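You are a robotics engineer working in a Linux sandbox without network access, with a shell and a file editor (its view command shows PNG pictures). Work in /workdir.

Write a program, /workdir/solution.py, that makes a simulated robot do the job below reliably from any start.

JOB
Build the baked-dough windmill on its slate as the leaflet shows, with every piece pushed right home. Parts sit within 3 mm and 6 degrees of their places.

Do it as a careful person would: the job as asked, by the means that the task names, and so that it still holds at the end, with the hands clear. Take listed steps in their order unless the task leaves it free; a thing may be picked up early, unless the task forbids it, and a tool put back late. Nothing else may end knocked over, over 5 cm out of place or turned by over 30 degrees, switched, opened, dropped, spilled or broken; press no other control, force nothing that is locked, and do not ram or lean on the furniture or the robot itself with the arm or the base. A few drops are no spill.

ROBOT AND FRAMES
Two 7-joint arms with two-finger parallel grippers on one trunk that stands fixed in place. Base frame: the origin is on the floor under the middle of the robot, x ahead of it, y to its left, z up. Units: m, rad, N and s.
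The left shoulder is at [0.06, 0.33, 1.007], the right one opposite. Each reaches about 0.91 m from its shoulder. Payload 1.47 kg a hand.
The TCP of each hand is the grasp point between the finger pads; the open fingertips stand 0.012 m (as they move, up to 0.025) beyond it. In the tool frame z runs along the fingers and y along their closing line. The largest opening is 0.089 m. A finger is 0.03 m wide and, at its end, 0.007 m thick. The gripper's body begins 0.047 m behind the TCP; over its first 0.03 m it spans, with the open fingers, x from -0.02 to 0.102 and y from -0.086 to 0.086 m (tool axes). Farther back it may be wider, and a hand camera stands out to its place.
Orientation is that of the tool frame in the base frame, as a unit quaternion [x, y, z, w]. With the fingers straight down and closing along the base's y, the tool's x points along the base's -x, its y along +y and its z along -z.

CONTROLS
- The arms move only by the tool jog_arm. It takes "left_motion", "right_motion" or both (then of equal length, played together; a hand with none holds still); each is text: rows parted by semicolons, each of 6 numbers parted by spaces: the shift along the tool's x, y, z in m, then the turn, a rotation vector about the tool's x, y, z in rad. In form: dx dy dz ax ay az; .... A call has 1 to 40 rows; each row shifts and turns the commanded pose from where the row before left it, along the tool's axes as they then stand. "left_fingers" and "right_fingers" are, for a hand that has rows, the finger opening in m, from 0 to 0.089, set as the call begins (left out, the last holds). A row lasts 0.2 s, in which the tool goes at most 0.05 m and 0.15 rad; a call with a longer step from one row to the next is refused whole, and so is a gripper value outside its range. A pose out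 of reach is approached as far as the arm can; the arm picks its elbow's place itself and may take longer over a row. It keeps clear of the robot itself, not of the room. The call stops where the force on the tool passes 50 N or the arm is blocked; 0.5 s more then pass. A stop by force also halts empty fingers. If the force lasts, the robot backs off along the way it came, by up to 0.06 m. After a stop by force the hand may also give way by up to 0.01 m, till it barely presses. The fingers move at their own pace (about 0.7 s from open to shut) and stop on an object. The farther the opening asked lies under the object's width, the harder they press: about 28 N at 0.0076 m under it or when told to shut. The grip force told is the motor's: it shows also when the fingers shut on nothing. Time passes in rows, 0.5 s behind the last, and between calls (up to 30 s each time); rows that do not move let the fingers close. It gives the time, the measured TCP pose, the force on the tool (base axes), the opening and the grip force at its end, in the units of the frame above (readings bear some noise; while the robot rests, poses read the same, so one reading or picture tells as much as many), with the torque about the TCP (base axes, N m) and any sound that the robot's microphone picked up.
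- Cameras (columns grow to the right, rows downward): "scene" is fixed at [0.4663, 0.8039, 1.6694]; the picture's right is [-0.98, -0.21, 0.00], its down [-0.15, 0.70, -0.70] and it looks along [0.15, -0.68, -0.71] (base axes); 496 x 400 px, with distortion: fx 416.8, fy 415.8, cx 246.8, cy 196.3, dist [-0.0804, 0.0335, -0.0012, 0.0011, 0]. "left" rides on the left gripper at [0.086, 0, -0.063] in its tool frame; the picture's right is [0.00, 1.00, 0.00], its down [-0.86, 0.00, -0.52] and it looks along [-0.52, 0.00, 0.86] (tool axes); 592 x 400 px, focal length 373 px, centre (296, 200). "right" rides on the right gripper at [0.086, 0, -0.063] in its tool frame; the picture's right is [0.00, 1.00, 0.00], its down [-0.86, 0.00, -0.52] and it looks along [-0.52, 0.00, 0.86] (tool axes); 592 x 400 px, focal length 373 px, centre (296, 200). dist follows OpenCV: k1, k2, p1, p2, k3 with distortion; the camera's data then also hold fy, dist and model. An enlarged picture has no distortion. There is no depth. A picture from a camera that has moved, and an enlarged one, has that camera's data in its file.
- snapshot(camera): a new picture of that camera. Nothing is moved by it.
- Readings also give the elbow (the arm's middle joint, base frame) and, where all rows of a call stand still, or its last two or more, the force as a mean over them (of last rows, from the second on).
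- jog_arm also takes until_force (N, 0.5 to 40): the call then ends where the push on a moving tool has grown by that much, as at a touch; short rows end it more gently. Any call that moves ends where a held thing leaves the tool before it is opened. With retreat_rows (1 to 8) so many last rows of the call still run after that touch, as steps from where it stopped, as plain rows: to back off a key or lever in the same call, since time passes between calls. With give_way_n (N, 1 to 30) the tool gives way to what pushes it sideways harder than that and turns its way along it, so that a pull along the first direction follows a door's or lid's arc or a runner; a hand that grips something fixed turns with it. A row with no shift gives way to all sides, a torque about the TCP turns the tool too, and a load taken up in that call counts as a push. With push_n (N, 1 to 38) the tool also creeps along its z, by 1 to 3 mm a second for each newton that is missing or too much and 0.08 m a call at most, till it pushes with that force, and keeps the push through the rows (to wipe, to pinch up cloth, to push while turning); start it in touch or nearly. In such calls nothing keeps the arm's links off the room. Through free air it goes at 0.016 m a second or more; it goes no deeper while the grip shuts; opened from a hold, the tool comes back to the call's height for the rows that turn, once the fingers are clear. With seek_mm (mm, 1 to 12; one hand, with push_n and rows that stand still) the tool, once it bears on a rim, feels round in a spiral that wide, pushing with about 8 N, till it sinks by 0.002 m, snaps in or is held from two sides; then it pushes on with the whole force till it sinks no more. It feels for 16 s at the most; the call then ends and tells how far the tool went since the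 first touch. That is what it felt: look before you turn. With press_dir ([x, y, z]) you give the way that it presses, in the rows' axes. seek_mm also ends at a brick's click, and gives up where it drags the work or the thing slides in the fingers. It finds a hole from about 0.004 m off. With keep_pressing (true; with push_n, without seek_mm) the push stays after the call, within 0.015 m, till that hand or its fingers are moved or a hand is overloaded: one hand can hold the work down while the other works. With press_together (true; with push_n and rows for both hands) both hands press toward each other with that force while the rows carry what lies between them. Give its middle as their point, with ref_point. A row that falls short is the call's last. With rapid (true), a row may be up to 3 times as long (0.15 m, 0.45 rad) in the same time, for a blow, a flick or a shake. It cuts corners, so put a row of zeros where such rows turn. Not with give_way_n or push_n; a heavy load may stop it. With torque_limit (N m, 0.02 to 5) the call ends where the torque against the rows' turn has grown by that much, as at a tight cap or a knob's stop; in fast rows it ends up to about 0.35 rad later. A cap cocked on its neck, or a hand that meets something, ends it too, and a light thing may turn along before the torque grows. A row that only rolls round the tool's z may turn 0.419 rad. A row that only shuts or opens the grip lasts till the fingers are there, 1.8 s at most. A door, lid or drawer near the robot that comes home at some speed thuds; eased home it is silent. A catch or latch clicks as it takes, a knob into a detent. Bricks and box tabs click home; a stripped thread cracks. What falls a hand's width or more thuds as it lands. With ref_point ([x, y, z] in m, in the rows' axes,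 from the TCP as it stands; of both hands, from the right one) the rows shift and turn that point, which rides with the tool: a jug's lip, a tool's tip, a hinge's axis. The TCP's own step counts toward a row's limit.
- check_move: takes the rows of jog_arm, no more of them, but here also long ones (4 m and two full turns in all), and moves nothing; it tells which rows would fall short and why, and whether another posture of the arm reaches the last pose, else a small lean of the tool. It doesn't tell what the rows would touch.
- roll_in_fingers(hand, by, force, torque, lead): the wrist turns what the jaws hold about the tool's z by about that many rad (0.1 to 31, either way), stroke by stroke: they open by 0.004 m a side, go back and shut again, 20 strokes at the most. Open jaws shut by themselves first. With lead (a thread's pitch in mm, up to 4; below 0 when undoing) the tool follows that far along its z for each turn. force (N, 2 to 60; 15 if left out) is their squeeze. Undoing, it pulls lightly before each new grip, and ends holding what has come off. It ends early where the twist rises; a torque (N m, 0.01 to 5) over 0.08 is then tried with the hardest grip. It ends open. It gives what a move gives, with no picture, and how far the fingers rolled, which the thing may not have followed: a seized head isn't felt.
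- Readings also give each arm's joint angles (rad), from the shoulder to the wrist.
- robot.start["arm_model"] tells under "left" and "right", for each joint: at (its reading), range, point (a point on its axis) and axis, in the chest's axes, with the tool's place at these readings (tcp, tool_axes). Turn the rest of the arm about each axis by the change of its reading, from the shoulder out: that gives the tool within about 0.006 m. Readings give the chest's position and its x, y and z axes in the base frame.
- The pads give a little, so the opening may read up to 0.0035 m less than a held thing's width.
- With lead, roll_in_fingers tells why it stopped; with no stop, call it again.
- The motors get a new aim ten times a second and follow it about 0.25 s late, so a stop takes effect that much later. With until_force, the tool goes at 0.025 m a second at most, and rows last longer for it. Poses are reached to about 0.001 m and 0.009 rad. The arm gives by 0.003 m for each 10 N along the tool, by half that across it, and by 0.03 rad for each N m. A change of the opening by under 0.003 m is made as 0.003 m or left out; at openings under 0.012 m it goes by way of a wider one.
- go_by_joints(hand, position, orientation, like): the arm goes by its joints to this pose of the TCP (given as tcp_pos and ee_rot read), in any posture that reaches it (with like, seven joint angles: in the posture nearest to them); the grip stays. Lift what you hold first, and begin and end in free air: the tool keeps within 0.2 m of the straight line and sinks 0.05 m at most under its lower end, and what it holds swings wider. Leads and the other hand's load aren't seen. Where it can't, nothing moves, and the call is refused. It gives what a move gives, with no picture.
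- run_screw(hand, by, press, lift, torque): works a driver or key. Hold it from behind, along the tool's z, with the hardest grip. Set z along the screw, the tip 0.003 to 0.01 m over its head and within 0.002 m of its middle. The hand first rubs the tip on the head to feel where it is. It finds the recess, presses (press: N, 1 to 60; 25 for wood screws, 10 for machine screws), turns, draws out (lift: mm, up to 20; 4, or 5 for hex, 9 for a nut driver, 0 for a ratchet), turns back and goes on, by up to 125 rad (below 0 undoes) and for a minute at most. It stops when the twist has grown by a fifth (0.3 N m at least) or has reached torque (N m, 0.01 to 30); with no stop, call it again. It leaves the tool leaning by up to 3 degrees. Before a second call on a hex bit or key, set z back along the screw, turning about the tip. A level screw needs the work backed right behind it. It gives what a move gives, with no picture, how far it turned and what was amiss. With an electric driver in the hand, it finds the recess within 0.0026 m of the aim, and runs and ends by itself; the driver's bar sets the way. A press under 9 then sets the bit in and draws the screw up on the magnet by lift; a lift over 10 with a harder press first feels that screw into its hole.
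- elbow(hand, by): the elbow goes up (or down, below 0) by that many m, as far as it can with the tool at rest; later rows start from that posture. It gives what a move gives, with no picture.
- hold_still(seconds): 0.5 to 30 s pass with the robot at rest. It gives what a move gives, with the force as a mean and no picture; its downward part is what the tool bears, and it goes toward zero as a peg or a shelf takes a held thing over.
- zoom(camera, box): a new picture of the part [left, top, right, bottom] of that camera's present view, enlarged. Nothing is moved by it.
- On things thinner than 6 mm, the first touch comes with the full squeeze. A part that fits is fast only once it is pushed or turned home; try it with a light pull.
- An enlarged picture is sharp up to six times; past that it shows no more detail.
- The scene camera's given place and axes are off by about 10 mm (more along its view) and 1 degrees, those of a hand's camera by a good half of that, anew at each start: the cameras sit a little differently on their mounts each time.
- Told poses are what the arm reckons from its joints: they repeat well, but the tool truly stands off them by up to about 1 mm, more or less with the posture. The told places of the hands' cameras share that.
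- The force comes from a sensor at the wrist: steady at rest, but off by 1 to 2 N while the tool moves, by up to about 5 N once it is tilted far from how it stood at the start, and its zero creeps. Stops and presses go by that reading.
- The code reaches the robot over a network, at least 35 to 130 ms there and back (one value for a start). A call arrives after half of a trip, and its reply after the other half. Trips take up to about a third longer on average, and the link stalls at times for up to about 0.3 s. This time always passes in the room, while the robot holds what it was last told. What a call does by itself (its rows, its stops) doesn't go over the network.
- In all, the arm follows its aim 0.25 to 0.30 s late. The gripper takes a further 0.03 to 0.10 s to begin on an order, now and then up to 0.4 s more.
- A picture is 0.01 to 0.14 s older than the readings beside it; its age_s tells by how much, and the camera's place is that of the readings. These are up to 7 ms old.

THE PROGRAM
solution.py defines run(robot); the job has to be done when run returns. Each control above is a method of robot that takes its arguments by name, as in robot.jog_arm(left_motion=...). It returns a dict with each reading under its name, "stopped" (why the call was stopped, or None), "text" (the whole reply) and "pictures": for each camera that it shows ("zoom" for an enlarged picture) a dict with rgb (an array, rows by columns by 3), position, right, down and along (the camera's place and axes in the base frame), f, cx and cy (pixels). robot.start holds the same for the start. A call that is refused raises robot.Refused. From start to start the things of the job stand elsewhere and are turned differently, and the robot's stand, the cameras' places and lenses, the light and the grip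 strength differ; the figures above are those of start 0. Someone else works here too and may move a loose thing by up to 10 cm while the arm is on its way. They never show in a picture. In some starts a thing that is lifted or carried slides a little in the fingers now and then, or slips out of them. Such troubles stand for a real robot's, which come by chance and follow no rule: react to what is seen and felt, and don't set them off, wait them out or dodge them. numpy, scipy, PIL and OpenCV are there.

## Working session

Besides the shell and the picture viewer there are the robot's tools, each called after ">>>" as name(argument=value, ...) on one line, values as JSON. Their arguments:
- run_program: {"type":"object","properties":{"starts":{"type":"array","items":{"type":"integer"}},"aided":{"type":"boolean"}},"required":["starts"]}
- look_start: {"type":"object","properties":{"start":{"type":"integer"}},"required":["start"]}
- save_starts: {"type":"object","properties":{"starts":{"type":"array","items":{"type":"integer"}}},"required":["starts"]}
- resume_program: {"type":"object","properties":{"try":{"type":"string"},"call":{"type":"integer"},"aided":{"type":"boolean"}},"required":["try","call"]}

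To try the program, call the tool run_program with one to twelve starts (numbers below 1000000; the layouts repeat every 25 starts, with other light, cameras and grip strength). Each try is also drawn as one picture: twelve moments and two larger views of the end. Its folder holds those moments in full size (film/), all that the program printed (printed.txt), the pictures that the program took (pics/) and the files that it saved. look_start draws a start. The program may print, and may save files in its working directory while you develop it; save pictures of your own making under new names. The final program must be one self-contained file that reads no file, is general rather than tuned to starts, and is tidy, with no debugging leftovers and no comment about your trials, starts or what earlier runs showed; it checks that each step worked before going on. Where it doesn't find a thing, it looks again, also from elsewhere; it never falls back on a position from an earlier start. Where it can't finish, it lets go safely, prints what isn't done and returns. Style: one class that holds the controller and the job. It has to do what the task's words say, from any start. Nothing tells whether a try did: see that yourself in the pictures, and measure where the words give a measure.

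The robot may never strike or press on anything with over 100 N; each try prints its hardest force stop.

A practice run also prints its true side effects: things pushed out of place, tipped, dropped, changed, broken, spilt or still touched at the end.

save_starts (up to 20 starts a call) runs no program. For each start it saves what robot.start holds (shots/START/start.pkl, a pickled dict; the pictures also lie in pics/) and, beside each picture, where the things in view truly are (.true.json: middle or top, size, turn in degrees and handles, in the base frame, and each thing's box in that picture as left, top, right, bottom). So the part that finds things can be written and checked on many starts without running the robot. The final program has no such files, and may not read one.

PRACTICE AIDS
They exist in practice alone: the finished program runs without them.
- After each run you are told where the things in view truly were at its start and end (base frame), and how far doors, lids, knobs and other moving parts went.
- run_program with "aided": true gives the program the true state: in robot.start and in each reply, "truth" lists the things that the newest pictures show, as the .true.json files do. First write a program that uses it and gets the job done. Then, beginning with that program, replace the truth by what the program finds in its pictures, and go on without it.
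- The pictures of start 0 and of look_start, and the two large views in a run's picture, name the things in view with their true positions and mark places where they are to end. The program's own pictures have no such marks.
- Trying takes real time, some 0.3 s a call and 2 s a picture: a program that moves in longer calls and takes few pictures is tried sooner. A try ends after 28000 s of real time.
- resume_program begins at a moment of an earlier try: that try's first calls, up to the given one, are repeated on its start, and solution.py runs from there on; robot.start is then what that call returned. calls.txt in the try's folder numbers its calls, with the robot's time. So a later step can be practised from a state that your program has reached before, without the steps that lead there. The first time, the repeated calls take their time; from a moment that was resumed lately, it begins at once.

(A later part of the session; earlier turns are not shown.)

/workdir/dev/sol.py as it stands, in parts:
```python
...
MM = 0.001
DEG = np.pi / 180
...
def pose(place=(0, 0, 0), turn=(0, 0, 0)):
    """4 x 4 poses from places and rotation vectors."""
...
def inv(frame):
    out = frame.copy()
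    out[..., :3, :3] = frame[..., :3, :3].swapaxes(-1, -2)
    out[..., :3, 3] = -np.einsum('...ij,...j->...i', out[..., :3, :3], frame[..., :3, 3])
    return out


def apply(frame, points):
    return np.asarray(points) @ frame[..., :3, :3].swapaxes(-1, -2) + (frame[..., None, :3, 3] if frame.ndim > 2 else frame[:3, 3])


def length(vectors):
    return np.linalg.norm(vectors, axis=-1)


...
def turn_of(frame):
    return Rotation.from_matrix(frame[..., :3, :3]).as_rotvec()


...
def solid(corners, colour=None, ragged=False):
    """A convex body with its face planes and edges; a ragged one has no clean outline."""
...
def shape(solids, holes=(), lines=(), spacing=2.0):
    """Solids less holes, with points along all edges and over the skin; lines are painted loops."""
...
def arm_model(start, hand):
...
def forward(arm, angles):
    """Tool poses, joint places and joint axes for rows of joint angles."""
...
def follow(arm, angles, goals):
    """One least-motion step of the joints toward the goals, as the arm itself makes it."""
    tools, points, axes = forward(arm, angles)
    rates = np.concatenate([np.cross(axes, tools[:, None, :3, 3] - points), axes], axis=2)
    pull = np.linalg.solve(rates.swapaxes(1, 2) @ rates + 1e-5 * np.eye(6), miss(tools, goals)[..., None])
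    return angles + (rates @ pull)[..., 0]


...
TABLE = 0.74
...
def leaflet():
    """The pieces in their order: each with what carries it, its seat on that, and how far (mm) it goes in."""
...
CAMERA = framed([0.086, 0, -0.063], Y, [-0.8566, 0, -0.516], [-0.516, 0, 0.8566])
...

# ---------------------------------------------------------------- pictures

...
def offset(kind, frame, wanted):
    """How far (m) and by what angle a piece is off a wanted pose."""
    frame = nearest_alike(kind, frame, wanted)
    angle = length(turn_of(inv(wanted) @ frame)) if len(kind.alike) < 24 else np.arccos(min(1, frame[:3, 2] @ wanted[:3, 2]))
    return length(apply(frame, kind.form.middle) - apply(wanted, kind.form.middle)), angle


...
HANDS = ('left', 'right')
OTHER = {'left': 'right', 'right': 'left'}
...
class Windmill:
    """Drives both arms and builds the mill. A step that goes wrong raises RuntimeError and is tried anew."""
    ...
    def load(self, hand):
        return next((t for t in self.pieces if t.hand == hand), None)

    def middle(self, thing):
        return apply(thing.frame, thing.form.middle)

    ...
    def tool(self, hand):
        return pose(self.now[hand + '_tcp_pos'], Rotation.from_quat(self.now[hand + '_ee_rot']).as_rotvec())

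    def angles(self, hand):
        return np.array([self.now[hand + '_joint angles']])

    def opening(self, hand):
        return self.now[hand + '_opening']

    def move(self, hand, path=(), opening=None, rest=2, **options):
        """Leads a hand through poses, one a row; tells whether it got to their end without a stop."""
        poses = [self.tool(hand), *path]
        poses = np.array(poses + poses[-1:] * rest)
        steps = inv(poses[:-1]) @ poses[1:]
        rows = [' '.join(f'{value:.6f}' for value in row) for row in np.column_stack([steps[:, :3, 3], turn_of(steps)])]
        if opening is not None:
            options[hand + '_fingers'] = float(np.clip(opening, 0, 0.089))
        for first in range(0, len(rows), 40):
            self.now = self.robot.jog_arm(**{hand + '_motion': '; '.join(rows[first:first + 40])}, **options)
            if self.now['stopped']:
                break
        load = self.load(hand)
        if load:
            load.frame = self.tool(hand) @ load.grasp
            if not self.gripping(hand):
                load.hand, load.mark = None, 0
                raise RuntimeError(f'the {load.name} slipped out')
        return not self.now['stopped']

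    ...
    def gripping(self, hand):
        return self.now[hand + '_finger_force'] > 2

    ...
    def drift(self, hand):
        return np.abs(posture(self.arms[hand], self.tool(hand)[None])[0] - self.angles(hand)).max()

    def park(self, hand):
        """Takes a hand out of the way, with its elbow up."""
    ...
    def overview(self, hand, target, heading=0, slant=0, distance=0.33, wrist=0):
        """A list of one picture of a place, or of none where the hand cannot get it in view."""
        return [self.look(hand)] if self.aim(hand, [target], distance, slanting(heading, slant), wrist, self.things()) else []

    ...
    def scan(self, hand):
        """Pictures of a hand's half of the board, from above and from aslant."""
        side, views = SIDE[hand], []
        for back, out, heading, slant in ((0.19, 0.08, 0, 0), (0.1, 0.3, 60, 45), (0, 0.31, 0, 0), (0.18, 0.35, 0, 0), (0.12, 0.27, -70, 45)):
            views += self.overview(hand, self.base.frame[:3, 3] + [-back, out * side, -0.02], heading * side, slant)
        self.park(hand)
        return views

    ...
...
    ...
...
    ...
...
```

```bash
        shift, angle = offset(thing.kind, thing.frame, plan.start)
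        if shift > 6 * MM or angle > 8 * DEG:
            return False
        goal = nearest_alike(thing.kind, thing.frame, plan.start) @ plan.tool
        self.glide(hand, goal @ at_mm(0, 0, -45))
        if not self.glide(hand, goal, 4 * MM, until_force=5):
            if length((self.tool(hand) - goal)[:3, 3]) > 3.5 * MM:
                thing.mark = 0
                raise RuntimeError(f'the fingers met something on the way to the {thing.name}')
            self.glide(hand, shifted(self.tool(hand), Z * MM))
        self.move(hand, opening=plan.width + MM)
        self.move(hand, opening=plan.width - (3 if plan.width < 0.01 else 4) * MM, rest=3)
        if not self.gripping(hand) or abs(self.opening(hand) - plan.width + MM) > 3 * MM:
            thing.mark = 0
            raise RuntimeError(f'the fingers did not get the {thing.name}')
        thing.hand, thing.width = hand, plan.width
        thing.grasp = shifted(inv(plan.tool), (inv(self.tool(hand)) @ goal)[:3, 3] * [1, 0, 1])
        self.glide(hand, shifted(self.tool(hand), plan.rise), 6 * MM, rest=1)
        return True

    def let_go(self, hand):
        """Opens the fingers and draws them back."""
        thing = self.load(hand)
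        if thing:
            thing.hand = None
        self.move(hand, opening=openings(thing.width)[0] * MM if thing else self.opening(hand) + PLAY * MM, rest=3)
        self.move(hand, np.vstack([straight(self.tool(hand), self.tool(hand) @ at_mm(0, 0, -24), 8 * MM),
                                   straight(self.tool(hand) @ at_mm(0, 0, -24), self.tool(hand) @ BACK_OFF)]))

    def set_down(self, thing, goal):
        hand = thing.hand
        self.travel(hand, shifted(goal, Z * LIFT) @ inv(thing.grasp))
        self.register([self.look(hand, self.middle(thing), 2 * thing.form.radius + 0.03)], [thing])
        self.glide(hand, shifted(goal, Z * 8 * MM) @ inv(thing.grasp))
        self.glide(hand, shifted(goal, -Z * 3 * MM) @ inv(thing.grasp), 2 * MM, until_force=3)
        self.let_go(hand)
        thing.frame = goal

    def insert(self, thing, goal, parent, seat, depth):
        """Brings a held piece before its seat, lines it up by both cameras and pushes it home."""
        hand, seated = thing.hand, inv(parent.frame) @ goal

        def tool_at(height):
            return shifted(parent.frame @ seated, (parent.frame @ seat)[:3, 2] * height) @ inv(thing.grasp)

        self.travel(hand, tool_at(depth + HOVER))
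        rim = apply(parent.frame @ seat, Z * (depth + min(0, thing.form.corners[:, 2].min())))
        eyes, level = self.watch(hand, thing, rim), abs((parent.frame @ seat)[2, 2]) < 0.5
        for _ in range(4):
            for _ in range(4):
                marks = self.register([self.look(eye, (rim + self.middle(thing)) / 2, 0.11) for eye in eyes], [parent, thing])
                if min(marks) < FOUND:
                    raise RuntimeError(f'the {thing.name} or its seat does not look as it should')
                error = miss((inv(parent.frame @ seat) @ thing.frame)[None], (inv(seat) @ seated)[None])[0]
                self.glide(hand, tool_at(depth + 6 * MM), 6 * MM)
                if length(error[:2]) < (0.8 if level else 1.5) * MM and length(error[3:]) < 0.03:
                    break
            self.glide(hand, tool_at(-0.5 * MM if level else -2 * MM), 2 * MM, until_force=4)
            if (self.tool(hand) - tool_at(0))[:3, 3] @ (parent.frame @ seat)[:3, 2] < 3 * MM:
                self.let_go(hand)
                thing.frame = parent.frame @ seated
                return self.verify(thing, parent, seat, eyes)
            self.glide(hand, shifted(self.tool(hand), (tool_at(depth + 10 * MM) - self.tool(hand))[:3, 3]), 4 * MM)
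        raise RuntimeError(f'the {thing.name} does not go in')

    def verify(self, thing, parent, seat, eyes):
        marks = self.register([self.look(eye, self.middle(thing), 0.12) for eye in eyes], [parent, thing])
        shift, angle = offset(thing.kind, thing.frame, parent.frame @ seat)
        thing.mark = marks[1]
        if thing.mark < FOUND or shift > 2.5 * MM or angle > 5 * DEG:
            raise RuntimeError(f'the {thing.name} does not sit right')

    def put_away(self, hand):
        """Frees a hand after a step went wrong: what it holds is laid on the board."""
        thing = self.load(hand)
        if thing:
            tool = self.tool(hand)
            self.park(OTHER[hand])
            side, grips = HANDS.index(hand), holds(thing.kind)
            hold = length((grips.tools - inv(thing.grasp))[:, :3].reshape(-1, 12)).argmin()
            for rest in sorted(self.rests(thing), key=lambda r: r.least[side, hold]):
                while not self.probe(rest, side, hold):
                    pass
                if np.isfinite(rest.least[side, hold]):
                    return self.set_down(thing, rest.frames[rest.costs[side, :, hold].argmin()])
        if next(self.room_at(hand, [self.tool(hand)], None))[0] < 0.015 or thing:
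            self.let_go(hand)

    def mount(self, name, carrier, seat, depth):
        """One step of the leaflet, tried until the piece sits right."""
        parent = next(t for t in self.built if t.name == carrier)
        spares = [t for t in self.pieces if t.name == name and not any(t is b for b in self.built)]
        thing = min(spares, key=lambda t: length(self.middle(t) - apply(parent.frame, seat[:3, 3])))
        for attempt in range(10):
            try:
                if thing.mark < FOUND + 0.1:
                    self.seek(thing)
                goal = parent.frame @ seat
                plan = self.route(thing, goal, goal[:3, 2] * (depth + HOVER))
                if self.pick(thing, plan):
                    if plan.final:
                        self.insert(thing, plan.goal, parent, seat, depth)
                        return self.built.append(thing)
                    self.set_down(thing, plan.goal)
            except (RuntimeError, self.robot.Refused) as trouble:
                print(f'Trying again: {trouble}.')
                for hand in HANDS:
                    self.put_away(hand)
        raise RuntimeError(f'the {name} could not be mounted')

    def build(self):
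        try:
            self.survey()
            for name, carrier, seat, depth in leaflet():
                self.mount(name, carrier, seat, depth * MM)
        except (RuntimeError, self.robot.Refused) as trouble:
            print(f'Stopped: {trouble}. Not mounted: {", ".join(name for name, *_ in leaflet()[len(self.built) - 1:])}.')
        for hand in HANDS:
            self.park(hand)


def run(robot):
    Windmill(robot).build()
E
sed -i 's/^from itertools import product/from itertools import islice, product/; s/^from scipy.spatial import ConvexHull/from scipy.spatial import ConvexHull, KDTree/' src/a_geom.py
./build.sh && python -c "
import sys; sys.path.insert(0,'dev'); import sol,time
t=time.time(); K=sol.kit(); print(time.time()-t)
for n,k in K.items():
    if k.grips:
        t=time.time(); h=sol.holds(k); print(n,len(h.tools),len(h.heads),len(k.stances),len(k.form.cloud),round(time.time()-t,2))
"; cat shots/0/pics/000_scene.true.json | head -c 1500
```

```text
0.8634777069091797
two-window wall 6340 92 4 986 0.2
door wall 6340 92 4 1000 0.2
one-window wall 6340 92 5 813 0.2
flour sack 1308 44 3 1214 0.04
doorstep 7596 136 11 603 0.21
wheat sheaf 1396 64 3 1584 0.06
picket fence 5888 92 6 818 0.18
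gallery deck 288 34 4 1797 0.05
large storey 3296 74 6 1273 0.11
medium storey 3212 74 6 1111 0.11
small storey 3090 74 6 924 0.1
roof 2656 42 15 1549 0.09
finial 320 28 3 1019 0.02
axle 2466 48 2 783 0.07
dark sail 1616 160 4 1646 0.17
light sail 1626 160 4 1640 0.17
hub cap 3000 168 6 779 0.14
{"time_s": 0.0, "things": [{"name": "windmill base", "centre": [0.76, -0.08, 0.763], "size": [0.25, 0.19, 0.022], "yaw": -90.0, "tilt": 0, "foot_top_z": [0.752, 0.774], "box": [172, 156, 253, 222]}, {"name": "door wall", "centre": [0.572, 0.265, 0.787], "size": [0.08, 0.008, 0.061], "yaw": -90.0, "tilt": 0, "foot_top_z": [0.757, 0.818], "box": [245, 266, 255, 304]}, {"name": "two-window wall", "centre": [0.624, 0.265, 0.787], "size": [0.08, 0.008, 0.061], "yaw": -90.0, "tilt": 0, "foot_top_z": [0.757, 0.818], "box": [224, 261, 235, 300]}, {"name": "one-window wall", "centre": [0.676, 0.265, 0.787], "size": [0.063, 0.008, 0.061], "yaw": -90.0, "tilt": 0, "foot_top_z": [0.757, 0.818], "box": [204, 261, 214, 293]}, {"name": "picket fence", "centre": [0.624, 0.155, 0.778], "size": [0.062, 0.008, 0.043], "yaw": -90.0, "tilt": 0, "foot_top_z": [0.757, 0.8], "box": [236, 237, 243, 261]}, {"name": "little flour sack", "centre": [0.582, 0.057, 0.773], "size": [0.03, 0.03, 0.043], "yaw": -37.0, "tilt": 0, "foot_top_z": [0.752, 0.795], "box": [257, 218, 267, 234]}, {"name": "one-window wall", "centre": [0.728, 0.265, 0.787], "size": [0.063, 0.008, 0.061], "yaw": -90.0, "tilt": 0, "foot_top_z": [0.757, 0.818], "box": [182, 257, 195, 289]}, {"name": "picket fence", "centre": [0.676, 0.155, 0.778], "size": [0.062, 0.008, 0.043], "yaw": -90.0, "tilt": 0, "foot_top_z": [0.757, 0.8], "box": [217, 233, 225, 257]}, {"name": "little flour sack", "centre": [0.633, -0.028, 0.773], "size": [0.03, 0
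```

```bash
cd /workdir && df -h . | tail -1; du -sh runs; ls runs/016_start1/pics | head -12; ls runs/016_start1/pics | wc -l; ls runs/016_start1/*.pkl | wc -l; head -20 runs/016_start1/calls.txt | cut -c1-200; cat runs/016_start1/pics/$(ls runs/016_start1/pics | grep json | sed -n 8p) | head -c 700
```

```text
/dev/vda        252G  2.3G   79G   3% /
760M	runs
000_left.json
000_left.png
000_right.json
000_right.png
000_scene.json
000_scene.png
005_zoom.json
005_zoom.png
008_zoom.json
008_zoom.png
010_zoom.json
010_zoom.png
142
68
1 3.3 s go_by_joints
2 7.0 s go_by_joints
3 10.3 s jog_arm
4 10.3 s zoom
5 12.0 s jog_arm
6 12.0 s zoom
7 13.9 s jog_arm
8 13.9 s zoom
9 15.8 s jog_arm
10 15.9 s zoom
11 17.7 s jog_arm
12 17.8 s zoom
13 20.6 s jog_arm
14 20.7 s zoom
15 23.6 s jog_arm
16 23.6 s zoom
17 25.5 s jog_arm
18 25.5 s zoom
19 27.8 s jog_arm
20 27.8 s zoom
{"position": [0.4727, 0.1395, 1.0731], "right": [-0.8678, -0.4966, -0.0169], "down": [-0.4964, 0.868, -0.0115], "along": [0.0205, -0.0016, -0.9998], "f": 1990.8, "cx": 298.7, "cy": 202.7, "age_s": 0.108}
```

```bash
cd /workdir && cat > dev/hooks.py <<'E'


# ======== DEV HOOKS
import pickle, time, traceback, base64, zlib
np.set_printoptions(precision=2, suppress=True, linewidth=200)
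TN={'little flour sack':'flour sack','large tower storey':'large storey','medium tower storey':'medium storey','small tower storey':'small storey','dark windmill roof':'roof','windmill base':'base','square axle':'axle','hub ring':'hub cap','dark sail cross-arm':'dark sail','light sail cross-arm':'light sail','slotted drying block':'rack'}
CFG=globals().get('CFG',{})
class Spy:
    def __init__(s,robot,n=0):
        s.r=robot; s.n=n; s.start=robot.start; s.Refused=robot.Refused; s.truth=robot.start.get('truth',[]); s.t=robot.start['time_s']
    def __getattr__(s,name):
        f=getattr(s.r,name)
        def call(**kw):
            s.n+=1
            try: out=f(**kw)
            except s.Refused as e: LOG('REFUSED',name,e); raise
            s.t=out.get('time_s',s.t)
            if out.get('pictures') and 'truth' in out: s.truth=out['truth']
            if out.get('stopped') and 'as much as was asked' not in out['stopped']: LOG('STOP',name,out['stopped'])
            extra=[l for l in out.get('text','').split('\n') if l and not l.startswith(('left_','right_','chest','time_s','left joints','right joints','stopped'))] if name in('jog_arm','go_by_joints') else []
            if extra: LOG('TEXT',extra)
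            return out
        return call
SPY=None; T0=time.time(); DEPTH=[0]
def LOG(*a):
    with open('log.txt','a') as f: print(f'{SPY.n:4d} {SPY.t:5.0f}s '+' '*DEPTH[0],*a,file=f)
def state_of(w):
    al=[w.base,w.rack,w.board]+w.pieces
    return dict(things=[{k:v for k,v in vars(t).items() if k not in('kind','form')} for t in al],board=None if w.board.form is None else w.board.form.corners,lenses={h:dict(vars(l)) for h,l in w.lenses.items()},
                now={k:v for k,v in w.now.items() if k not in('pictures','truth','arm_model')},built=[next(i for i,t in enumerate(al) if t is b) for b in w.built],n=SPY.n if SPY else 0,arms=w.arms,truth=SPY.truth if SPY else [])
def restore(w,s):
    al=[w.base,w.rack,w.board]+w.pieces
    for t,d in zip(al,s['things']): vars(t).update(d)
    if s['board'] is not None: w.board.form=shape([solid(s['board']/MM,'board')],spacing=6)
    for h,l in s['lenses'].items(): vars(w.lenses[h]).update(l)
    w.built=[al[i] for i in s['built']]; w.arms=s['arms']
def dump(w,tag,**kw):
    pickle.dump(dict(state_of(w),**kw),open(f's{SPY.n:04d}_{tag}.pkl','wb'))
def vinfo(views): return [v.info for v in views]
def idx(w,t): return next(i for i,x in enumerate([w.base,w.rack,w.board]+w.pieces) if x is t)
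def vs_truth(w,t):
    if t.frame is None: return ''
    c=[(length(w.middle(t)-x['centre']),x) for x in SPY.truth if TN.get(x['name'],x['name'])==t.name]
    if not c: return ''
    x=min(c,key=lambda a:a[0])[1]
    return f"truth-err {(w.middle(t)-x['centre'])*1000} yaw {np.degrees(np.arctan2(t.frame[1,0],t.frame[0,0])):.1f}/{x['yaw']} tilt {np.degrees(np.arccos(np.clip(t.frame[2,2],-1,1))):.1f}/{x['tilt']}"
def wrap(name,before=None,after=None):
    f=getattr(Windmill,name)
    def g(w,*a,**k):
        t=time.process_time(); b=before(w,*a,**k) if before else None; DEPTH[0]+=1
        try: r=f(w,*a,**k)
        except RuntimeError as e: DEPTH[0]-=1; LOG('!!',name,e); raise
        DEPTH[0]-=1
        if after: after(w,r,b,f'[{time.process_time()-t:.1f}s]',*a,**k)
        return r
    setattr(Windmill,name,g)
def a_look(w,v,b,t,hand,*a,**k): v.info=dict(n=SPY.n,hand=hand,opening=v.opening,other=w.tool(OTHER[hand]),oo=w.opening(OTHER[hand]))
wrap('look',None,a_look)
wrap('find_base',None,lambda w,r,b,t:LOG('base',w.base.frame[:3,3],vs_truth(w,w.base),t))
wrap('calibrate',lambda w,h:dump(w,'cal'),lambda w,r,b,t,h:LOG('calibrated',h,w.lenses[h].mount[:3,3]*1000,turn_of(w.lenses[h].mount)*1000,w.lenses[h].dough,vs_truth(w,w.base),t))
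def b_hunt(w,th,views,st,sp):
    if th.name=='gallery deck' and th.frame is None: dump(w,'survey',views=vinfo(views),truth0=SPY.start.get('truth'))
    elif th.frame is not None: dump(w,'hunt',views=vinfo(views),i=idx(w,th),stances=st,spots=sp)
wrap('hunt',b_hunt,lambda w,r,b,t,th,*a:LOG('hunt',th.name,round(th.mark,2),w.middle(th)*1000,vs_truth(w,th),t))
wrap('seek',lambda w,th:LOG('seek',th.name))
def b_spot(w,th,views): dump(w,'spot',views=vinfo(views),i=idx(w,th)); return th.frame
wrap('spot',b_spot,lambda w,r,b,t,th,v:LOG('spot',th.name,round(th.mark,2),'moved',np.array(offset(th.kind,th.frame,b))*[1000,57.3],vs_truth(w,th),t))
def b_reg(w,views,things,*a,**k): dump(w,'reg',views=vinfo(views),i=[idx(w,t) for t in things]); return [t.frame for t in things]
def a_reg(w,r,b,t,views,things,*a,**k):
    for th,f,m in zip(things,b,r): LOG('reg',len(views),th.name,round(m,2),'moved',(w.middle(th)-apply(f,th.form.middle))*1000,np.degrees(turn_of(th.frame@inv(f))),vs_truth(w,th),t)
wrap('register',b_reg,a_reg)
def b_route(w,th,goal,rise,*a,**k): dump(w,'route',i=idx(w,th),goal=goal,rise=rise)
wrap('route',b_route,lambda w,p,b,t,th,*a,**k:LOG('route',th.name,p.hand,'final' if p.final else 'REST',round(p.cost,2),'w',round(p.width*1000),'z src',(p.start@p.tool)[:3,2],'dst',(p.goal@p.tool)[:3,2],t))
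wrap('pick',None,lambda w,r,b,t,th,p:LOG('picked',r,'o',w.opening(p.hand),'F',w.now[p.hand+'_finger_force'],t))
def b_let(w,h):
    th=w.load(h); LOG('let go',th and th.name,w.now[h+'_force'],w.now['stopped'] and 'by force',th and w.middle(th)*1000)
wrap('let_go',b_let)
wrap('watch',None,lambda w,r,b,t,h,*a:LOG('watch',r,(w.tool(OTHER[h])@CAMERA)[:3,2],t))
def a_verify(w,r,b,t,th,parent,seat,*a): LOG('VERIFIED',th.name,np.array(offset(th.kind,th.frame,parent.frame@seat))*[1000,57.3],apply(inv(parent.frame@seat),w.middle(th))*1000-th.form.middle*1000)
wrap('verify',None,a_verify)
def b_mount(w,name,*a):
    dump(w,'mount'); LOG('==== MOUNT',name,f'real {time.time()-T0:.0f}')
    if len(w.built)-1>=CFG.get('stop',99): raise SystemExit
wrap('mount',b_mount)
for nm in ('travel','insert','set_down','put_away'): wrap(nm)
def run(robot):
    global SPY
    st=pickle.loads(zlib.decompress(base64.b64decode(CFG['state']))) if 'state' in CFG else None
    SPY=Spy(robot,st['n'] if st else 0)
    if st: SPY.start=dict(robot.start,**st['now'],arm_model=None,pictures={h:dict(f=l['focal']) for h,l in st['lenses'].items()}); globals()['arm_model']=lambda s,h: st['arms'][h]
    w=Windmill(SPY)
    if st:
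        restore(w,st); w.survey=lambda:None; full=leaflet(); mount=w.mount; skip=[len(w.built)-1]
        def m(*a):
            if skip[0]: skip[0]-=1
            else: mount(*a)
        w.mount=m
    try: w.build()
    except SystemExit: pass
    except Exception: LOG(traceback.format_exc()); print(traceback.format_exc()[-600:])
    LOG('END',len(w.built)-1,f'real {time.time()-T0:.0f}'); dump(w,'end')
E
cat > build.sh <<'E'
#!/bin/sh
# build.sh: dev/sol.py only; build.sh go: plain solution.py; build.sh dev "{cfg}" [state.pkl]: solution.py with hooks
cd /workdir && cat src/[a-h]_*.py > dev/sol.py
[ "$1" = go ] && cp dev/sol.py solution.py
if [ "$1" = dev ]; then
  cp dev/sol.py solution.py; echo "CFG=${2:-dict()}" >> solution.py
  [ -n "$3" ] && python -c "import base64,zlib,sys; print('CFG[\"state\"]=%r'%base64.b64encode(zlib.compress(open('$3','rb').read())).decode())" >> solution.py
  cat dev/hooks.py >> solution.py
fi
python -m py_compile solution.py dev/sol.py
E
./build.sh dev "dict(stop=0)"
cat > dev/fake.py <<'E'
# kinematic fake robot + perception stubs for planner tests
import sys,pickle,time,json; sys.path.insert(0,'dev')
from sol import *
np.set_printoptions(precision=2,suppress=True,linewidth=200)
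class Fake:
    class Refused(Exception): pass
    def __init__(s,st):
        s.start=pickle.load(open(f'shots/{st}/start.pkl','rb')); s.now=dict(s.start); s.arms={h:arm_model(s.start,h) for h in HANDS}; s.rows=0
    def put(s,h,q):
        T=forward(s.arms[h],q)[0][0]; s.now=dict(s.now); s.now.update({h+'_tcp_pos':T[:3,3].tolist(),h+'_ee_rot':Rotation.from_matrix(T[:3,:3]).as_quat().tolist(),h+'_joint angles':q[0].tolist(),'stopped':None}); return s.now
    def go_by_joints(s,hand,position,orientation,like): s.rows+=15; return s.put(hand,np.array([like]))
    def jog_arm(s,**k):
        h='left' if 'left_motion' in k else 'right'; q=np.array([s.now[h+'_joint angles']]); T=forward(s.arms[h],q)[0][0]
        for r in k[h+'_motion'].split(';'):
            r=np.array(r.split(),float); assert length(r[:3])<=.05 and length(r[3:])<=.15,r; T=T@pose(r[:3],r[3:]); s.rows+=1
            for _ in range(2): q=follow(s.arms[h],q,T[None])
        s.rows+=2.5; s.put(h,q)
        if h+'_fingers' in k:
            o=k[h+'_fingers']; d=s.now[h+'_opening']-o; s.now[h+'_finger_force']=7 if 0.0035<d<0.0055 else 0; s.now[h+'_opening']=o+(.0026 if s.now[h+'_finger_force'] else 0)
        return s.now
    def snapshot(s,camera): return {'pictures':{camera:s.start['pictures'][camera]}}
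    def zoom(s,camera,box): return {'pictures':{'zoom':s.start['pictures'][camera]}}
E
cat > dev/f0.py <<'E'
from fake import *
for st in map(int,sys.argv[1:]):
    r=Fake(st); w=Windmill(r); t=time.time()
    b=[x for x in json.load(open(f'shots/{st}/pics/000_scene.true.json'))['things'] if x['name']=='windmill base'][0]
    for h in HANDS: w.park(h)
    print(st,b['centre'],[len(w.overview('left',np.array([.64,.03,TABLE]),distance=.48))],(w.tool('left')@CAMERA)[:3,2:].T); w.park('left')
    w.base.frame=pose(np.array(b['centre'])+[0,0,.011],Z*b['yaw']*DEG)
    look=w.look
    def lk(h,*a): print('   ',h,(w.tool(h)@CAMERA)[:3,2],w.angles(h)[0],round(w.drift(h),2),round(time.time()-t,1)); return look(h,*a)
    w.look=lk
    for h in HANDS:
        for wr in (-1.3,0,1.3): w.overview(h,w.base.frame[:3,3],distance=.31,wrist=wr)
        w.scan(h)
    print('rows',r.rows)
E
python dev/f0.py 0 1
```

```text
0 [0.76, -0.08, 0.763] [1] [[-0.05 -0.04 -1.  ]
 [ 0.66  0.05  1.22]]
    left [ 0.07 -0.12 -0.99] [ 0.15  0.73  0.33  1.22  0.39  0.79 -1.13] 0.33 0.3
    left [ 0.02  0.11 -0.99] [ 0.66  0.77 -0.14  1.07  0.02  0.8  -0.04] 0.14 0.4
    left [ 0.07 -0.12 -0.99] [ 0.95  0.79 -0.51  1.14 -0.05  0.83  1.04] 0.51 0.6
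    left [-0.05 -0.04 -1.  ] [ 0.73  0.03 -0.19  2.16  0.22  0.45 -0.23] 0.19 0.7
    left [ 0.38  0.55 -0.74] [ 0.7  -0.01 -0.25  2.33 -1.    0.41  0.08] 0.25 0.8
    left [-0.05 -0.04 -1.  ] [ 0.33  0.38 -0.23  1.7   0.17  0.59 -0.06] 0.23 0.9
    left [-0.05 -0.04 -1.  ] [ 0.35 -0.23 -0.26  2.42 -0.05  0.46  0.05] 0.26 1.0
    left [ 0.26 -0.68 -0.69] [ 0.56 -0.14 -0.52  2.51  1.05  0.21  0.11] 0.53 1.1
    right [ 0.07 -0.12 -0.99] [ 0.06  0.69  0.29  1.15  0.19  1.05 -1.21] 0.29 1.3
    right [-0.05 -0.04 -1.  ] [ 0.35  0.51 -0.02  1.47  0.07  0.68 -0.15] 0.02 1.4
    right [ 0.02  0.11 -0.99] [ 0.76  0.61 -0.43  1.34 -0.17  0.89  1.15] 0.43 1.5
    right [-0.05 -0.04 -1.  ] [ 0.59 -0.17 -0.28  2.34  0.01  0.48 -0.14] 0.28 1.7
    right [ 0.26 -0.68 -0.69] [ 0.43 -0.02 -0.21  2.36 -1.11  0.45  0.1 ] 0.21 1.8
    right [-0.05 -0.04 -1.  ] [ 0.11  0.36 -0.2   1.72  0.03  0.58 -0.01] 0.2 1.9
    right [-0.05 -0.04 -1.  ] [ 0.07 -0.21 -0.24  2.4  -0.09  0.45 -0.04] 0.25 2.0
    right [ 0.27  0.67 -0.69] [ 0.12 -0.02 -0.53  2.35  1.05  0.55 -0.18] 0.53 2.1
rows 506.5
1 [0.61, 0.02, 0.763] [1] [[-0.05 -0.04 -1.  ]
 [ 0.66  0.05  1.22]]
    left [-0.05 -0.04 -1.  ] [ 0.11  0.32  0.2   1.71  0.57  0.97 -1.38] 0.2 0.3
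    left [ 0.02  0.11 -0.99] [ 0.51  0.11  0.05  2.05 -0.17  0.48  0.08] 0.05 0.4
    left [-0.05 -0.04 -1.  ] [ 0.76  0.31 -0.09  1.69 -0.49  0.97  1.36] 0.09 0.5
    left [-0.16  0.05 -0.99] [ 0.71 -0.43 -0.2   2.52  0.03  0.67 -0.14] 0.21 0.7
    left [ 0.12  0.76 -0.64] [ 0.57 -0.16  0.05  2.44 -0.77  0.87  0.  ] 0.05 0.8
    left [-0.05 -0.04 -1.  ] [ 0.37 -0.14 -0.41  2.32  0.09  0.47 -0.19] 0.41 0.9
    left [-0.25 -0.07 -0.97] [ 0.18 -0.5  -0.27  2.52 -0.2   0.83  0.24] 0.3 1.0
    left [ 0.01 -0.76 -0.65] [ 0.23 -0.27 -0.71  2.47  0.51  0.8   0.19] 0.74 1.2
    right [-0.05 -0.04 -1.  ] [ 0.14  0.45  0.3   1.52  0.39  1.02 -1.25] 0.3 1.3
    right [-0.05 -0.04 -1.  ] [ 0.43  0.21  0.12  1.91  0.1   0.56 -0.23] 0.12 1.5
    right [-0.05 -0.04 -1.  ] [ 0.88  0.44 -0.15  1.52 -0.48  1.04  1.3 ] 0.15 1.6
    right [-0.05 -0.04 -1.  ] [ 0.81 -0.48 -0.19  2.62 -0.1   0.53 -0.  ] 0.19 1.7
    right [ 0.26 -0.68 -0.69] [ 0.63 -0.31  0.    2.57 -0.76  0.74 -0.12] 0.01 1.8
    right [-0.05 -0.04 -1.  ] [ 0.48 -0.13 -0.4   2.31 -0.06  0.47 -0.07] 0.41 2.0
    right [-0.16  0.05 -0.99] [ 0.27 -0.67 -0.26  2.67 -0.28  0.76  0.33] 0.28 2.1
    right [ 0.12  0.76 -0.64] [ 0.32 -0.53 -0.72  2.71  0.32  0.58  0.5 ] 0.73 2.2
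rows 522.5
```

>>> run_program(starts=[100,103,105,106,107,110,111,113,114,117,120,123], aided=true)

```text
start 100: the program ran to its end; ended at 111 s after 41 calls; force stops 0; side effects: none; picture: runs/017_start100/film.png
truly, at the start (base frame, m): windmill base middle [0.76, -0.08, 0.763], turned -90.0 degrees; door wall middle [0.572, 0.265, 0.787], turned -90.0 degrees; two-window wall middle [0.624, 0.265, 0.787], turned -90.0 degrees; one-window wall middle [0.676, 0.265, 0.787], turned -90.0 degrees; picket fence middle [0.624, 0.155, 0.778], turned -90.0 degrees; little flour sack middle [0.582, 0.057, 0.773], turned -37.0 degrees; one-window wall middle [0.728, 0.265, 0.787], turned -90.0 degrees; picket fence middle [0.676, 0.155, 0.778], turned -90.0 degrees; little flour sack middle [0.633, -0.028, 0.773], turned 170.0 degrees; doorstep middle [0.521, 0.366, 0.75], turned -7.0 degrees; wheat sheaf middle [0.728, 0.128, 0.792], turned -90.0 degrees; gallery deck middle [0.7, -0.3, 0.765], turned -90.0 degrees; large tower storey middle [0.72, -0.435, 0.772], turned -90.0 degrees; medium tower storey middle [0.605, -0.445, 0.772], turned -90.0 degrees; small tower storey middle [0.575, -0.352, 0.772], turned -90.0 degrees; dark windmill roof middle [0.575, -0.239, 0.776], turned 0.0 degrees
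truly, at the end (base frame, m): windmill base middle [0.76, -0.08, 0.763], turned -90.0 degrees; door wall middle [0.572, 0.265, 0.787], turned -90.0 degrees; two-window wall middle [0.624, 0.265, 0.787], turned -90.0 degrees; one-window wall middle [0.676, 0.265, 0.787], turned -90.0 degrees; picket fence middle [0.624, 0.155, 0.778], turned -90.0 degrees; little flour sack middle [0.582, 0.057, 0.773], turned -37.0 degrees; one-window wall middle [0.728, 0.265, 0.787], turned -90.0 degrees; picket fence middle [0.676, 0.155, 0.778], turned -90.0 degrees; little flour sack middle [0.633, -0.028, 0.773], turned 170.0 degrees; doorstep middle [0.521, 0.366, 0.75], turned -7.0 degrees; wheat sheaf middle [0.728, 0.128, 0.792], turned -90.0 degrees; gallery deck middle [0.7, -0.3, 0.765], turned -90.0 degrees; large tower storey middle [0.72, -0.435, 0.772], turned -90.0 degrees; medium tower storey middle [0.605, -0.445, 0.772], turned -90.0 degrees; small tower storey middle [0.575, -0.352, 0.772], turned -90.0 degrees; dark windmill roof middle [0.575, -0.239, 0.776], turned 0.0 degrees

start 103: the program ran to its end; ended at 105 s after 41 calls; force stops 0; side effects: none; picture: runs/017_start103/film.png
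truly, at the start (base frame, m): windmill base middle [0.76, 0.02, 0.763], turned -90.0 degrees; door wall middle [0.572, 0.365, 0.787], turned -90.0 degrees; two-window wall middle [0.624, 0.365, 0.787], turned -90.0 degrees; one-window wall middle [0.676, 0.365, 0.787], turned -90.0 degrees; picket fence middle [0.624, 0.255, 0.778], turned -90.0 degrees; little flour sack middle [0.555, 0.172, 0.773], turned -117.0 degrees; one-window wall middle [0.728, 0.365, 0.787], turned -90.0 degrees; picket fence middle [0.676, 0.255, 0.778], turned -90.0 degrees; little flour sack middle [0.631, 0.069, 0.773], turned -18.0 degrees; doorstep middle [0.57, 0.255, 0.768], turned -90.0 degrees; wheat sheaf middle [0.728, 0.228, 0.792], turned -90.0 degrees; gallery deck middle [0.7, -0.2, 0.765], turned -90.0 degrees; large tower storey middle [0.72, -0.335, 0.772], turned -90.0 degrees; medium tower storey middle [0.59, -0.338, 0.772], turned -16.0 degrees; small tower storey middle [0.575, -0.252, 0.772], turned -90.0 degrees; dark windmill roof middle [0.575, -0.139, 0.776], turned 0.0 degrees
truly, at the end (base frame, m): windmill base middle [0.76, 0.02, 0.763], turned -90.0 degrees; door wall middle [0.572, 0.365, 0.787], turned -90.0 degrees; two-window wall middle [0.624, 0.365, 0.787], turned -90.0 degrees; one-window wall middle [0.676, 0.365, 0.787], turned -90.0 degrees; picket fence middle [0.624, 0.255, 0.778], turned -90.0 degrees; little flour sack middle [0.555, 0.172, 0.773], turned -117.0 degrees; one-window wall middle [0.728, 0.365, 0.787], turned -90.0 degrees; picket fence middle [0.676, 0.255, 0.778], turned -90.0 degrees; little flour sack middle [0.631, 0.069, 0.773], turned -18.0 degrees; doorstep middle [0.57, 0.255, 0.768], turned -90.0 degrees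; wheat sheaf middle [0.728, 0.228, 0.792], turned -90.0 degrees; gallery deck middle [0.7, -0.2, 0.765], turned -90.0 degrees; large tower storey middle [0.72, -0.335, 0.772], turned -90.0 degrees; medium tower storey middle [0.59, -0.338, 0.772], turned -16.0 degrees; small tower storey middle [0.575, -0.252, 0.772], turned -90.0 degrees; dark windmill roof middle [0.575, -0.139, 0.776], turned 0.0 degrees

start 105: the simulator could not run this start; take another

start 106: the program ran to its end; ended at 111 s after 41 calls; force stops 0; side effects: none; picture: runs/017_start106/film.png
truly, at the start (base frame, m): windmill base middle [0.66, 0.02, 0.763], turned -90.0 degrees; door wall middle [0.472, 0.365, 0.787], turned -90.0 degrees; two-window wall middle [0.524, 0.365, 0.787], turned -90.0 degrees; one-window wall middle [0.576, 0.365, 0.787], turned -90.0 degrees; picket fence middle [0.524, 0.255, 0.778], turned -90.0 degrees; little flour sack middle [0.44, 0.086, 0.773], turned -76.0 degrees; one-window wall middle [0.628, 0.365, 0.787], turned -90.0 degrees; picket fence middle [0.576, 0.255, 0.778], turned -90.0 degrees; little flour sack middle [0.521, 0.078, 0.773], turned -49.0 degrees; doorstep middle [0.418, 0.202, 0.75], turned -92.0 degrees; wheat sheaf middle [0.635, 0.188, 0.788], turned -33.0 degrees; gallery deck middle [0.606, -0.217, 0.765], turned -5.0 degrees; large tower storey middle [0.62, -0.335, 0.772], turned -90.0 degrees; medium tower storey middle [0.445, -0.338, 0.772], turned 61.0 degrees; small tower storey middle [0.475, -0.252, 0.772], turned -90.0 degrees; dark windmill roof middle [0.475, -0.139, 0.776], turned 0.0 degrees
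truly, at the end (base frame, m): windmill base middle [0.66, 0.02, 0.763], turned -90.0 degrees; door wall middle [0.472, 0.365, 0.787], turned -90.0 degrees; two-window wall middle [0.524, 0.365, 0.787], turned -90.0 degrees; one-window wall middle [0.576, 0.365, 0.787], turned -90.0 degrees; picket fence middle [0.524, 0.255, 0.778], turned -90.0 degrees; little flour sack middle [0.44, 0.086, 0.773], turned -76.0 degrees; one-window wall middle [0.628, 0.365, 0.787], turned -90.0 degrees; picket fence middle [0.576, 0.255, 0.778], turned -90.0 degrees; little flour sack middle [0.521, 0.078, 0.773], turned -49.0 degrees; doorstep middle [0.418, 0.202, 0.75], turned -92.0 degrees; wheat sheaf middle [0.635, 0.188, 0.788], turned -33.0 degrees; gallery deck middle [0.606, -0.217, 0.765], turned -5.0 degrees; large tower storey middle [0.62, -0.335, 0.772], turned -90.0 degrees; medium tower storey middle [0.445, -0.338, 0.772], turned 61.0 degrees; small tower storey middle [0.475, -0.252, 0.772], turned -90.0 degrees; dark windmill roof middle [0.475, -0.139, 0.776], turned 0.0 degrees

start 107: the program ran to its end; ended at 110 s after 41 calls; force stops 0; side effects: none; picture: runs/017_start107/film.png
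truly, at the start (base frame, m): windmill base middle [0.683, 0.057, 0.763], turned 91.0 degrees; door wall middle [0.472, 0.365, 0.787], turned -90.0 degrees; two-window wall middle [0.524, 0.365, 0.787], turned -90.0 degrees; one-window wall middle [0.576, 0.365, 0.787], turned -90.0 degrees; picket fence middle [0.524, 0.255, 0.778], turned -90.0 degrees; little flour sack middle [0.448, 0.169, 0.773], turned 5.0 degrees; one-window wall middle [0.628, 0.365, 0.787], turned -90.0 degrees; picket fence middle [0.576, 0.255, 0.778], turned -90.0 degrees; little flour sack middle [0.524, 0.059, 0.773], turned 111.0 degrees; doorstep middle [0.404, 0.367, 0.75], turned 79.0 degrees; wheat sheaf middle [0.531, 0.184, 0.788], turned -113.0 degrees; gallery deck middle [0.618, -0.219, 0.765], turned 179.0 degrees; large tower storey middle [0.63, -0.36, 0.772], turned 70.0 degrees; medium tower storey middle [0.459, -0.354, 0.772], turned 44.0 degrees; small tower storey middle [0.475, -0.252, 0.772], turned -90.0 degrees; dark windmill roof middle [0.47, -0.151, 0.776], turned -45.0 degrees
truly, at the end (base frame, m): windmill base middle [0.683, 0.057, 0.763], turned 91.0 degrees; door wall middle [0.472, 0.365, 0.787], turned -90.0 degrees; two-window wall middle [0.524, 0.365, 0.787], turned -90.0 degrees; one-window wall middle [0.576, 0.365, 0.787], turned -90.0 degrees; picket fence middle [0.524, 0.255, 0.778], turned -90.0 degrees; little flour sack middle [0.448, 0.169, 0.773], turned 5.0 degrees; one-window wall middle [0.628, 0.365, 0.787], turned -90.0 degrees; picket fence middle [0.576, 0.255, 0.778], turned -90.0 degrees; little flour sack middle [0.524, 0.059, 0.773], turned 111.0 degrees; doorstep middle [0.404, 0.367, 0.75], turned 79.0 degrees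; wheat sheaf middle [0.531, 0.184, 0.788], turned -113.0 degrees; gallery deck middle [0.618, -0.219, 0.765], turned 179.0 degrees; large tower storey middle [0.63, -0.36, 0.772], turned 70.0 degrees; medium tower storey middle [0.459, -0.354, 0.772], turned 44.0 degrees; small tower storey middle [0.475, -0.252, 0.772], turned -90.0 degrees; dark windmill roof middle [0.47, -0.151, 0.776], turned -45.0 degrees

start 110: the simulator could not run this start; take another

start 111: the simulator could not run this start; take another

start 113: the program ran to its end; ended at 115 s after 41 calls; force stops 0; side effects: none; picture: runs/017_start113/film.png
truly, at the start (base frame, m): windmill base middle [0.66, -0.03, 0.763], turned -90.0 degrees; door wall middle [0.472, 0.315, 0.787], turned -90.0 degrees; two-window wall middle [0.524, 0.315, 0.787], turned -90.0 degrees; one-window wall middle [0.576, 0.315, 0.787], turned -90.0 degrees; picket fence middle [0.524, 0.205, 0.778], turned -90.0 degrees; little flour sack middle [0.442, 0.103, 0.773], turned -149.0 degrees; one-window wall middle [0.628, 0.315, 0.787], turned -90.0 degrees; picket fence middle [0.576, 0.205, 0.778], turned -90.0 degrees; little flour sack middle [0.534, 0.008, 0.773], turned -162.0 degrees; doorstep middle [0.467, 0.389, 0.763], turned 126.0 degrees; wheat sheaf middle [0.63, 0.139, 0.788], turned 92.0 degrees; gallery deck middle [0.6, -0.25, 0.765], turned -90.0 degrees; large tower storey middle [0.636, -0.39, 0.772], turned 168.0 degrees; medium tower storey middle [0.538, -0.402, 0.772], turned -96.0 degrees; small tower storey middle [0.475, -0.302, 0.772], turned -90.0 degrees; dark windmill roof middle [0.475, -0.189, 0.776], turned 0.0 degrees
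truly, at the end (base frame, m): windmill base middle [0.66, -0.03, 0.763], turned -90.0 degrees; door wall middle [0.472, 0.315, 0.787], turned -90.0 degrees; two-window wall middle [0.524, 0.315, 0.787], turned -90.0 degrees; one-window wall middle [0.576, 0.315, 0.787], turned -90.0 degrees; picket fence middle [0.524, 0.205, 0.778], turned -90.0 degrees; little flour sack middle [0.442, 0.103, 0.773], turned -149.0 degrees; one-window wall middle [0.628, 0.315, 0.787], turned -90.0 degrees; picket fence middle [0.576, 0.205, 0.778], turned -90.0 degrees; little flour sack middle [0.534, 0.008, 0.773], turned -162.0 degrees; doorstep middle [0.467, 0.389, 0.763], turned 126.0 degrees; wheat sheaf middle [0.63, 0.139, 0.788], turned 92.0 degrees; gallery deck middle [0.6, -0.25, 0.765], turned -90.0 degrees; large tower storey middle [0.636, -0.39, 0.772], turned 168.0 degrees; medium tower storey middle [0.538, -0.402, 0.772], turned -96.0 degrees; small tower storey middle [0.475, -0.302, 0.772], turned -90.0 degrees; dark windmill roof middle [0.475, -0.189, 0.776], turned 0.0 degrees

start 114: the program ran to its end; ended at 106 s after 41 calls; force stops 0; side effects: none; picture: runs/017_start114/film.png
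truly, at the start (base frame, m): windmill base middle [0.76, 0.02, 0.763], turned -90.0 degrees; door wall middle [0.572, 0.365, 0.787], turned -90.0 degrees; two-window wall middle [0.624, 0.365, 0.787], turned -90.0 degrees; one-window wall middle [0.676, 0.365, 0.787], turned -90.0 degrees; picket fence middle [0.624, 0.255, 0.778], turned -90.0 degrees; little flour sack middle [0.575, 0.148, 0.773], turned -90.0 degrees; one-window wall middle [0.728, 0.365, 0.787], turned -90.0 degrees; picket fence middle [0.676, 0.255, 0.778], turned -90.0 degrees; little flour sack middle [0.552, 0.083, 0.773], turned 111.0 degrees; doorstep middle [0.501, 0.133, 0.75], turned 91.0 degrees; wheat sheaf middle [0.695, 0.185, 0.788], turned -174.0 degrees; gallery deck middle [0.7, -0.2, 0.765], turned -90.0 degrees; large tower storey middle [0.72, -0.335, 0.772], turned -90.0 degrees; medium tower storey middle [0.576, -0.345, 0.772], turned -132.0 degrees; small tower storey middle [0.575, -0.252, 0.772], turned -90.0 degrees; dark windmill roof middle [0.575, -0.139, 0.776], turned 0.0 degrees
truly, at the end (base frame, m): windmill base middle [0.76, 0.02, 0.763], turned -90.0 degrees; door wall middle [0.572, 0.365, 0.787], turned -90.0 degrees; two-window wall middle [0.624, 0.365, 0.787], turned -90.0 degrees; one-window wall middle [0.676, 0.365, 0.787], turned -90.0 degrees; picket fence middle [0.624, 0.255, 0.778], turned -90.0 degrees; little flour sack middle [0.575, 0.148, 0.773], turned -90.0 degrees; one-window wall middle [0.728, 0.365, 0.787], turned -90.0 degrees; picket fence middle [0.676, 0.255, 0.778], turned -90.0 degrees; little flour sack middle [0.552, 0.083, 0.773], turned 111.0 degrees; doorstep middle [0.501, 0.133, 0.75], turned 91.0 degrees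; wheat sheaf middle [0.695, 0.185, 0.788], turned -174.0 degrees; gallery deck middle [0.7, -0.2, 0.765], turned -90.0 degrees; large tower storey middle [0.72, -0.335, 0.772], turned -90.0 degrees; medium tower storey middle [0.576, -0.345, 0.772], turned -132.0 degrees; small tower storey middle [0.575, -0.252, 0.772], turned -90.0 degrees; dark windmill roof middle [0.575, -0.139, 0.776], turned 0.0 degrees

start 117: the simulator could not run this start; take another

start 120: the program did not end by itself; ended at 109 s after 41 calls; force stops 0; side effects: none; picture: runs/017_start120/film.png
truly, at the start (base frame, m): windmill base middle [0.61, 0.12, 0.763], turned -90.0 degrees; door wall middle [0.422, 0.465, 0.787], turned -90.0 degrees; two-window wall middle [0.474, 0.465, 0.787], turned -90.0 degrees; one-window wall middle [0.526, 0.465, 0.787], turned -90.0 degrees; picket fence middle [0.474, 0.355, 0.778], turned -90.0 degrees; little flour sack middle [0.458, 0.098, 0.773], turned -79.0 degrees; one-window wall middle [0.578, 0.465, 0.787], turned -90.0 degrees; picket fence middle [0.526, 0.355, 0.778], turned -90.0 degrees; little flour sack middle [0.45, 0.259, 0.773], turned -113.0 degrees; doorstep middle [0.359, 0.228, 0.757], turned 161.0 degrees; wheat sheaf middle [0.578, 0.328, 0.792], turned -90.0 degrees; gallery deck middle [0.567, -0.118, 0.765], turned 87.0 degrees; large tower storey middle [0.57, -0.235, 0.772], turned -90.0 degrees; medium tower storey middle [0.455, -0.245, 0.772], turned -90.0 degrees; small tower storey middle [0.413, -0.164, 0.772], turned -72.0 degrees; dark windmill roof middle [0.425, -0.039, 0.776], turned 0.0 degrees
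truly, at the end (base frame, m): windmill base middle [0.61, 0.12, 0.763], turned -90.0 degrees; door wall middle [0.422, 0.465, 0.787], turned -90.0 degrees; two-window wall middle [0.474, 0.465, 0.787], turned -90.0 degrees; one-window wall middle [0.526, 0.465, 0.787], turned -90.0 degrees; picket fence middle [0.474, 0.355, 0.778], turned -90.0 degrees; little flour sack middle [0.458, 0.098, 0.773], turned -79.0 degrees; one-window wall middle [0.578, 0.465, 0.787], turned -90.0 degrees; picket fence middle [0.526, 0.355, 0.778], turned -90.0 degrees; little flour sack middle [0.45, 0.259, 0.773], turned -113.0 degrees; doorstep middle [0.359, 0.228, 0.757], turned 161.0 degrees; wheat sheaf middle [0.578, 0.328, 0.792], turned -90.0 degrees; gallery deck middle [0.567, -0.118, 0.765], turned 87.0 degrees; large tower storey middle [0.57, -0.235, 0.772], turned -90.0 degrees; medium tower storey middle [0.455, -0.245, 0.772], turned -90.0 degrees; small tower storey middle [0.413, -0.164, 0.772], turned -72.0 degrees; dark windmill roof middle [0.425, -0.039, 0.776], turned 0.0 degrees

start 123: the program ran to its end; ended at 113 s after 41 calls; force stops 0; side effects: none; picture: runs/017_start123/film.png
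truly, at the start (base frame, m): windmill base middle [0.685, 0.047, 0.763], turned -91.0 degrees; door wall middle [0.472, 0.365, 0.787], turned -90.0 degrees; two-window wall middle [0.524, 0.365, 0.787], turned -90.0 degrees; one-window wall middle [0.576, 0.365, 0.787], turned -90.0 degrees; picket fence middle [0.524, 0.255, 0.778], turned -90.0 degrees; little flour sack middle [0.458, 0.167, 0.773], turned -10.0 degrees; one-window wall middle [0.628, 0.365, 0.787], turned -90.0 degrees; picket fence middle [0.576, 0.255, 0.778], turned -90.0 degrees; little flour sack middle [0.464, -0.027, 0.773], turned -164.0 degrees; doorstep middle [0.411, 0.281, 0.758], turned 144.0 degrees; wheat sheaf middle [0.466, 0.108, 0.788], turned 24.0 degrees; gallery deck middle [0.614, -0.216, 0.765], turned 171.0 degrees; large tower storey middle [0.601, -0.344, 0.772], turned -70.0 degrees; medium tower storey middle [0.505, -0.345, 0.772], turned -90.0 degrees; small tower storey middle [0.481, -0.259, 0.772], turned 82.0 degrees; dark windmill roof middle [0.475, -0.139, 0.776], turned 0.0 degrees
truly, at the end (base frame, m): windmill base middle [0.685, 0.047, 0.763], turned -91.0 degrees; door wall middle [0.472, 0.365, 0.787], turned -90.0 degrees; two-window wall middle [0.524, 0.365, 0.787], turned -90.0 degrees; one-window wall middle [0.576, 0.365, 0.787], turned -90.0 degrees; picket fence middle [0.524, 0.255, 0.778], turned -90.0 degrees; little flour sack middle [0.458, 0.167, 0.773], turned -10.0 degrees; one-window wall middle [0.628, 0.365, 0.787], turned -90.0 degrees; picket fence middle [0.576, 0.255, 0.778], turned -90.0 degrees; little flour sack middle [0.464, -0.027, 0.773], turned -164.0 degrees; doorstep middle [0.411, 0.281, 0.758], turned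 144.0 degrees; wheat sheaf middle [0.466, 0.108, 0.788], turned 24.0 degrees; gallery deck middle [0.614, -0.216, 0.765], turned 171.0 degrees; large tower storey middle [0.601, -0.344, 0.772], turned -70.0 degrees; medium tower storey middle [0.505, -0.345, 0.772], turned -90.0 degrees; small tower storey middle [0.481, -0.259, 0.772], turned 82.0 degrees; dark windmill roof middle [0.475, -0.139, 0.776], turned 0.0 degrees
```

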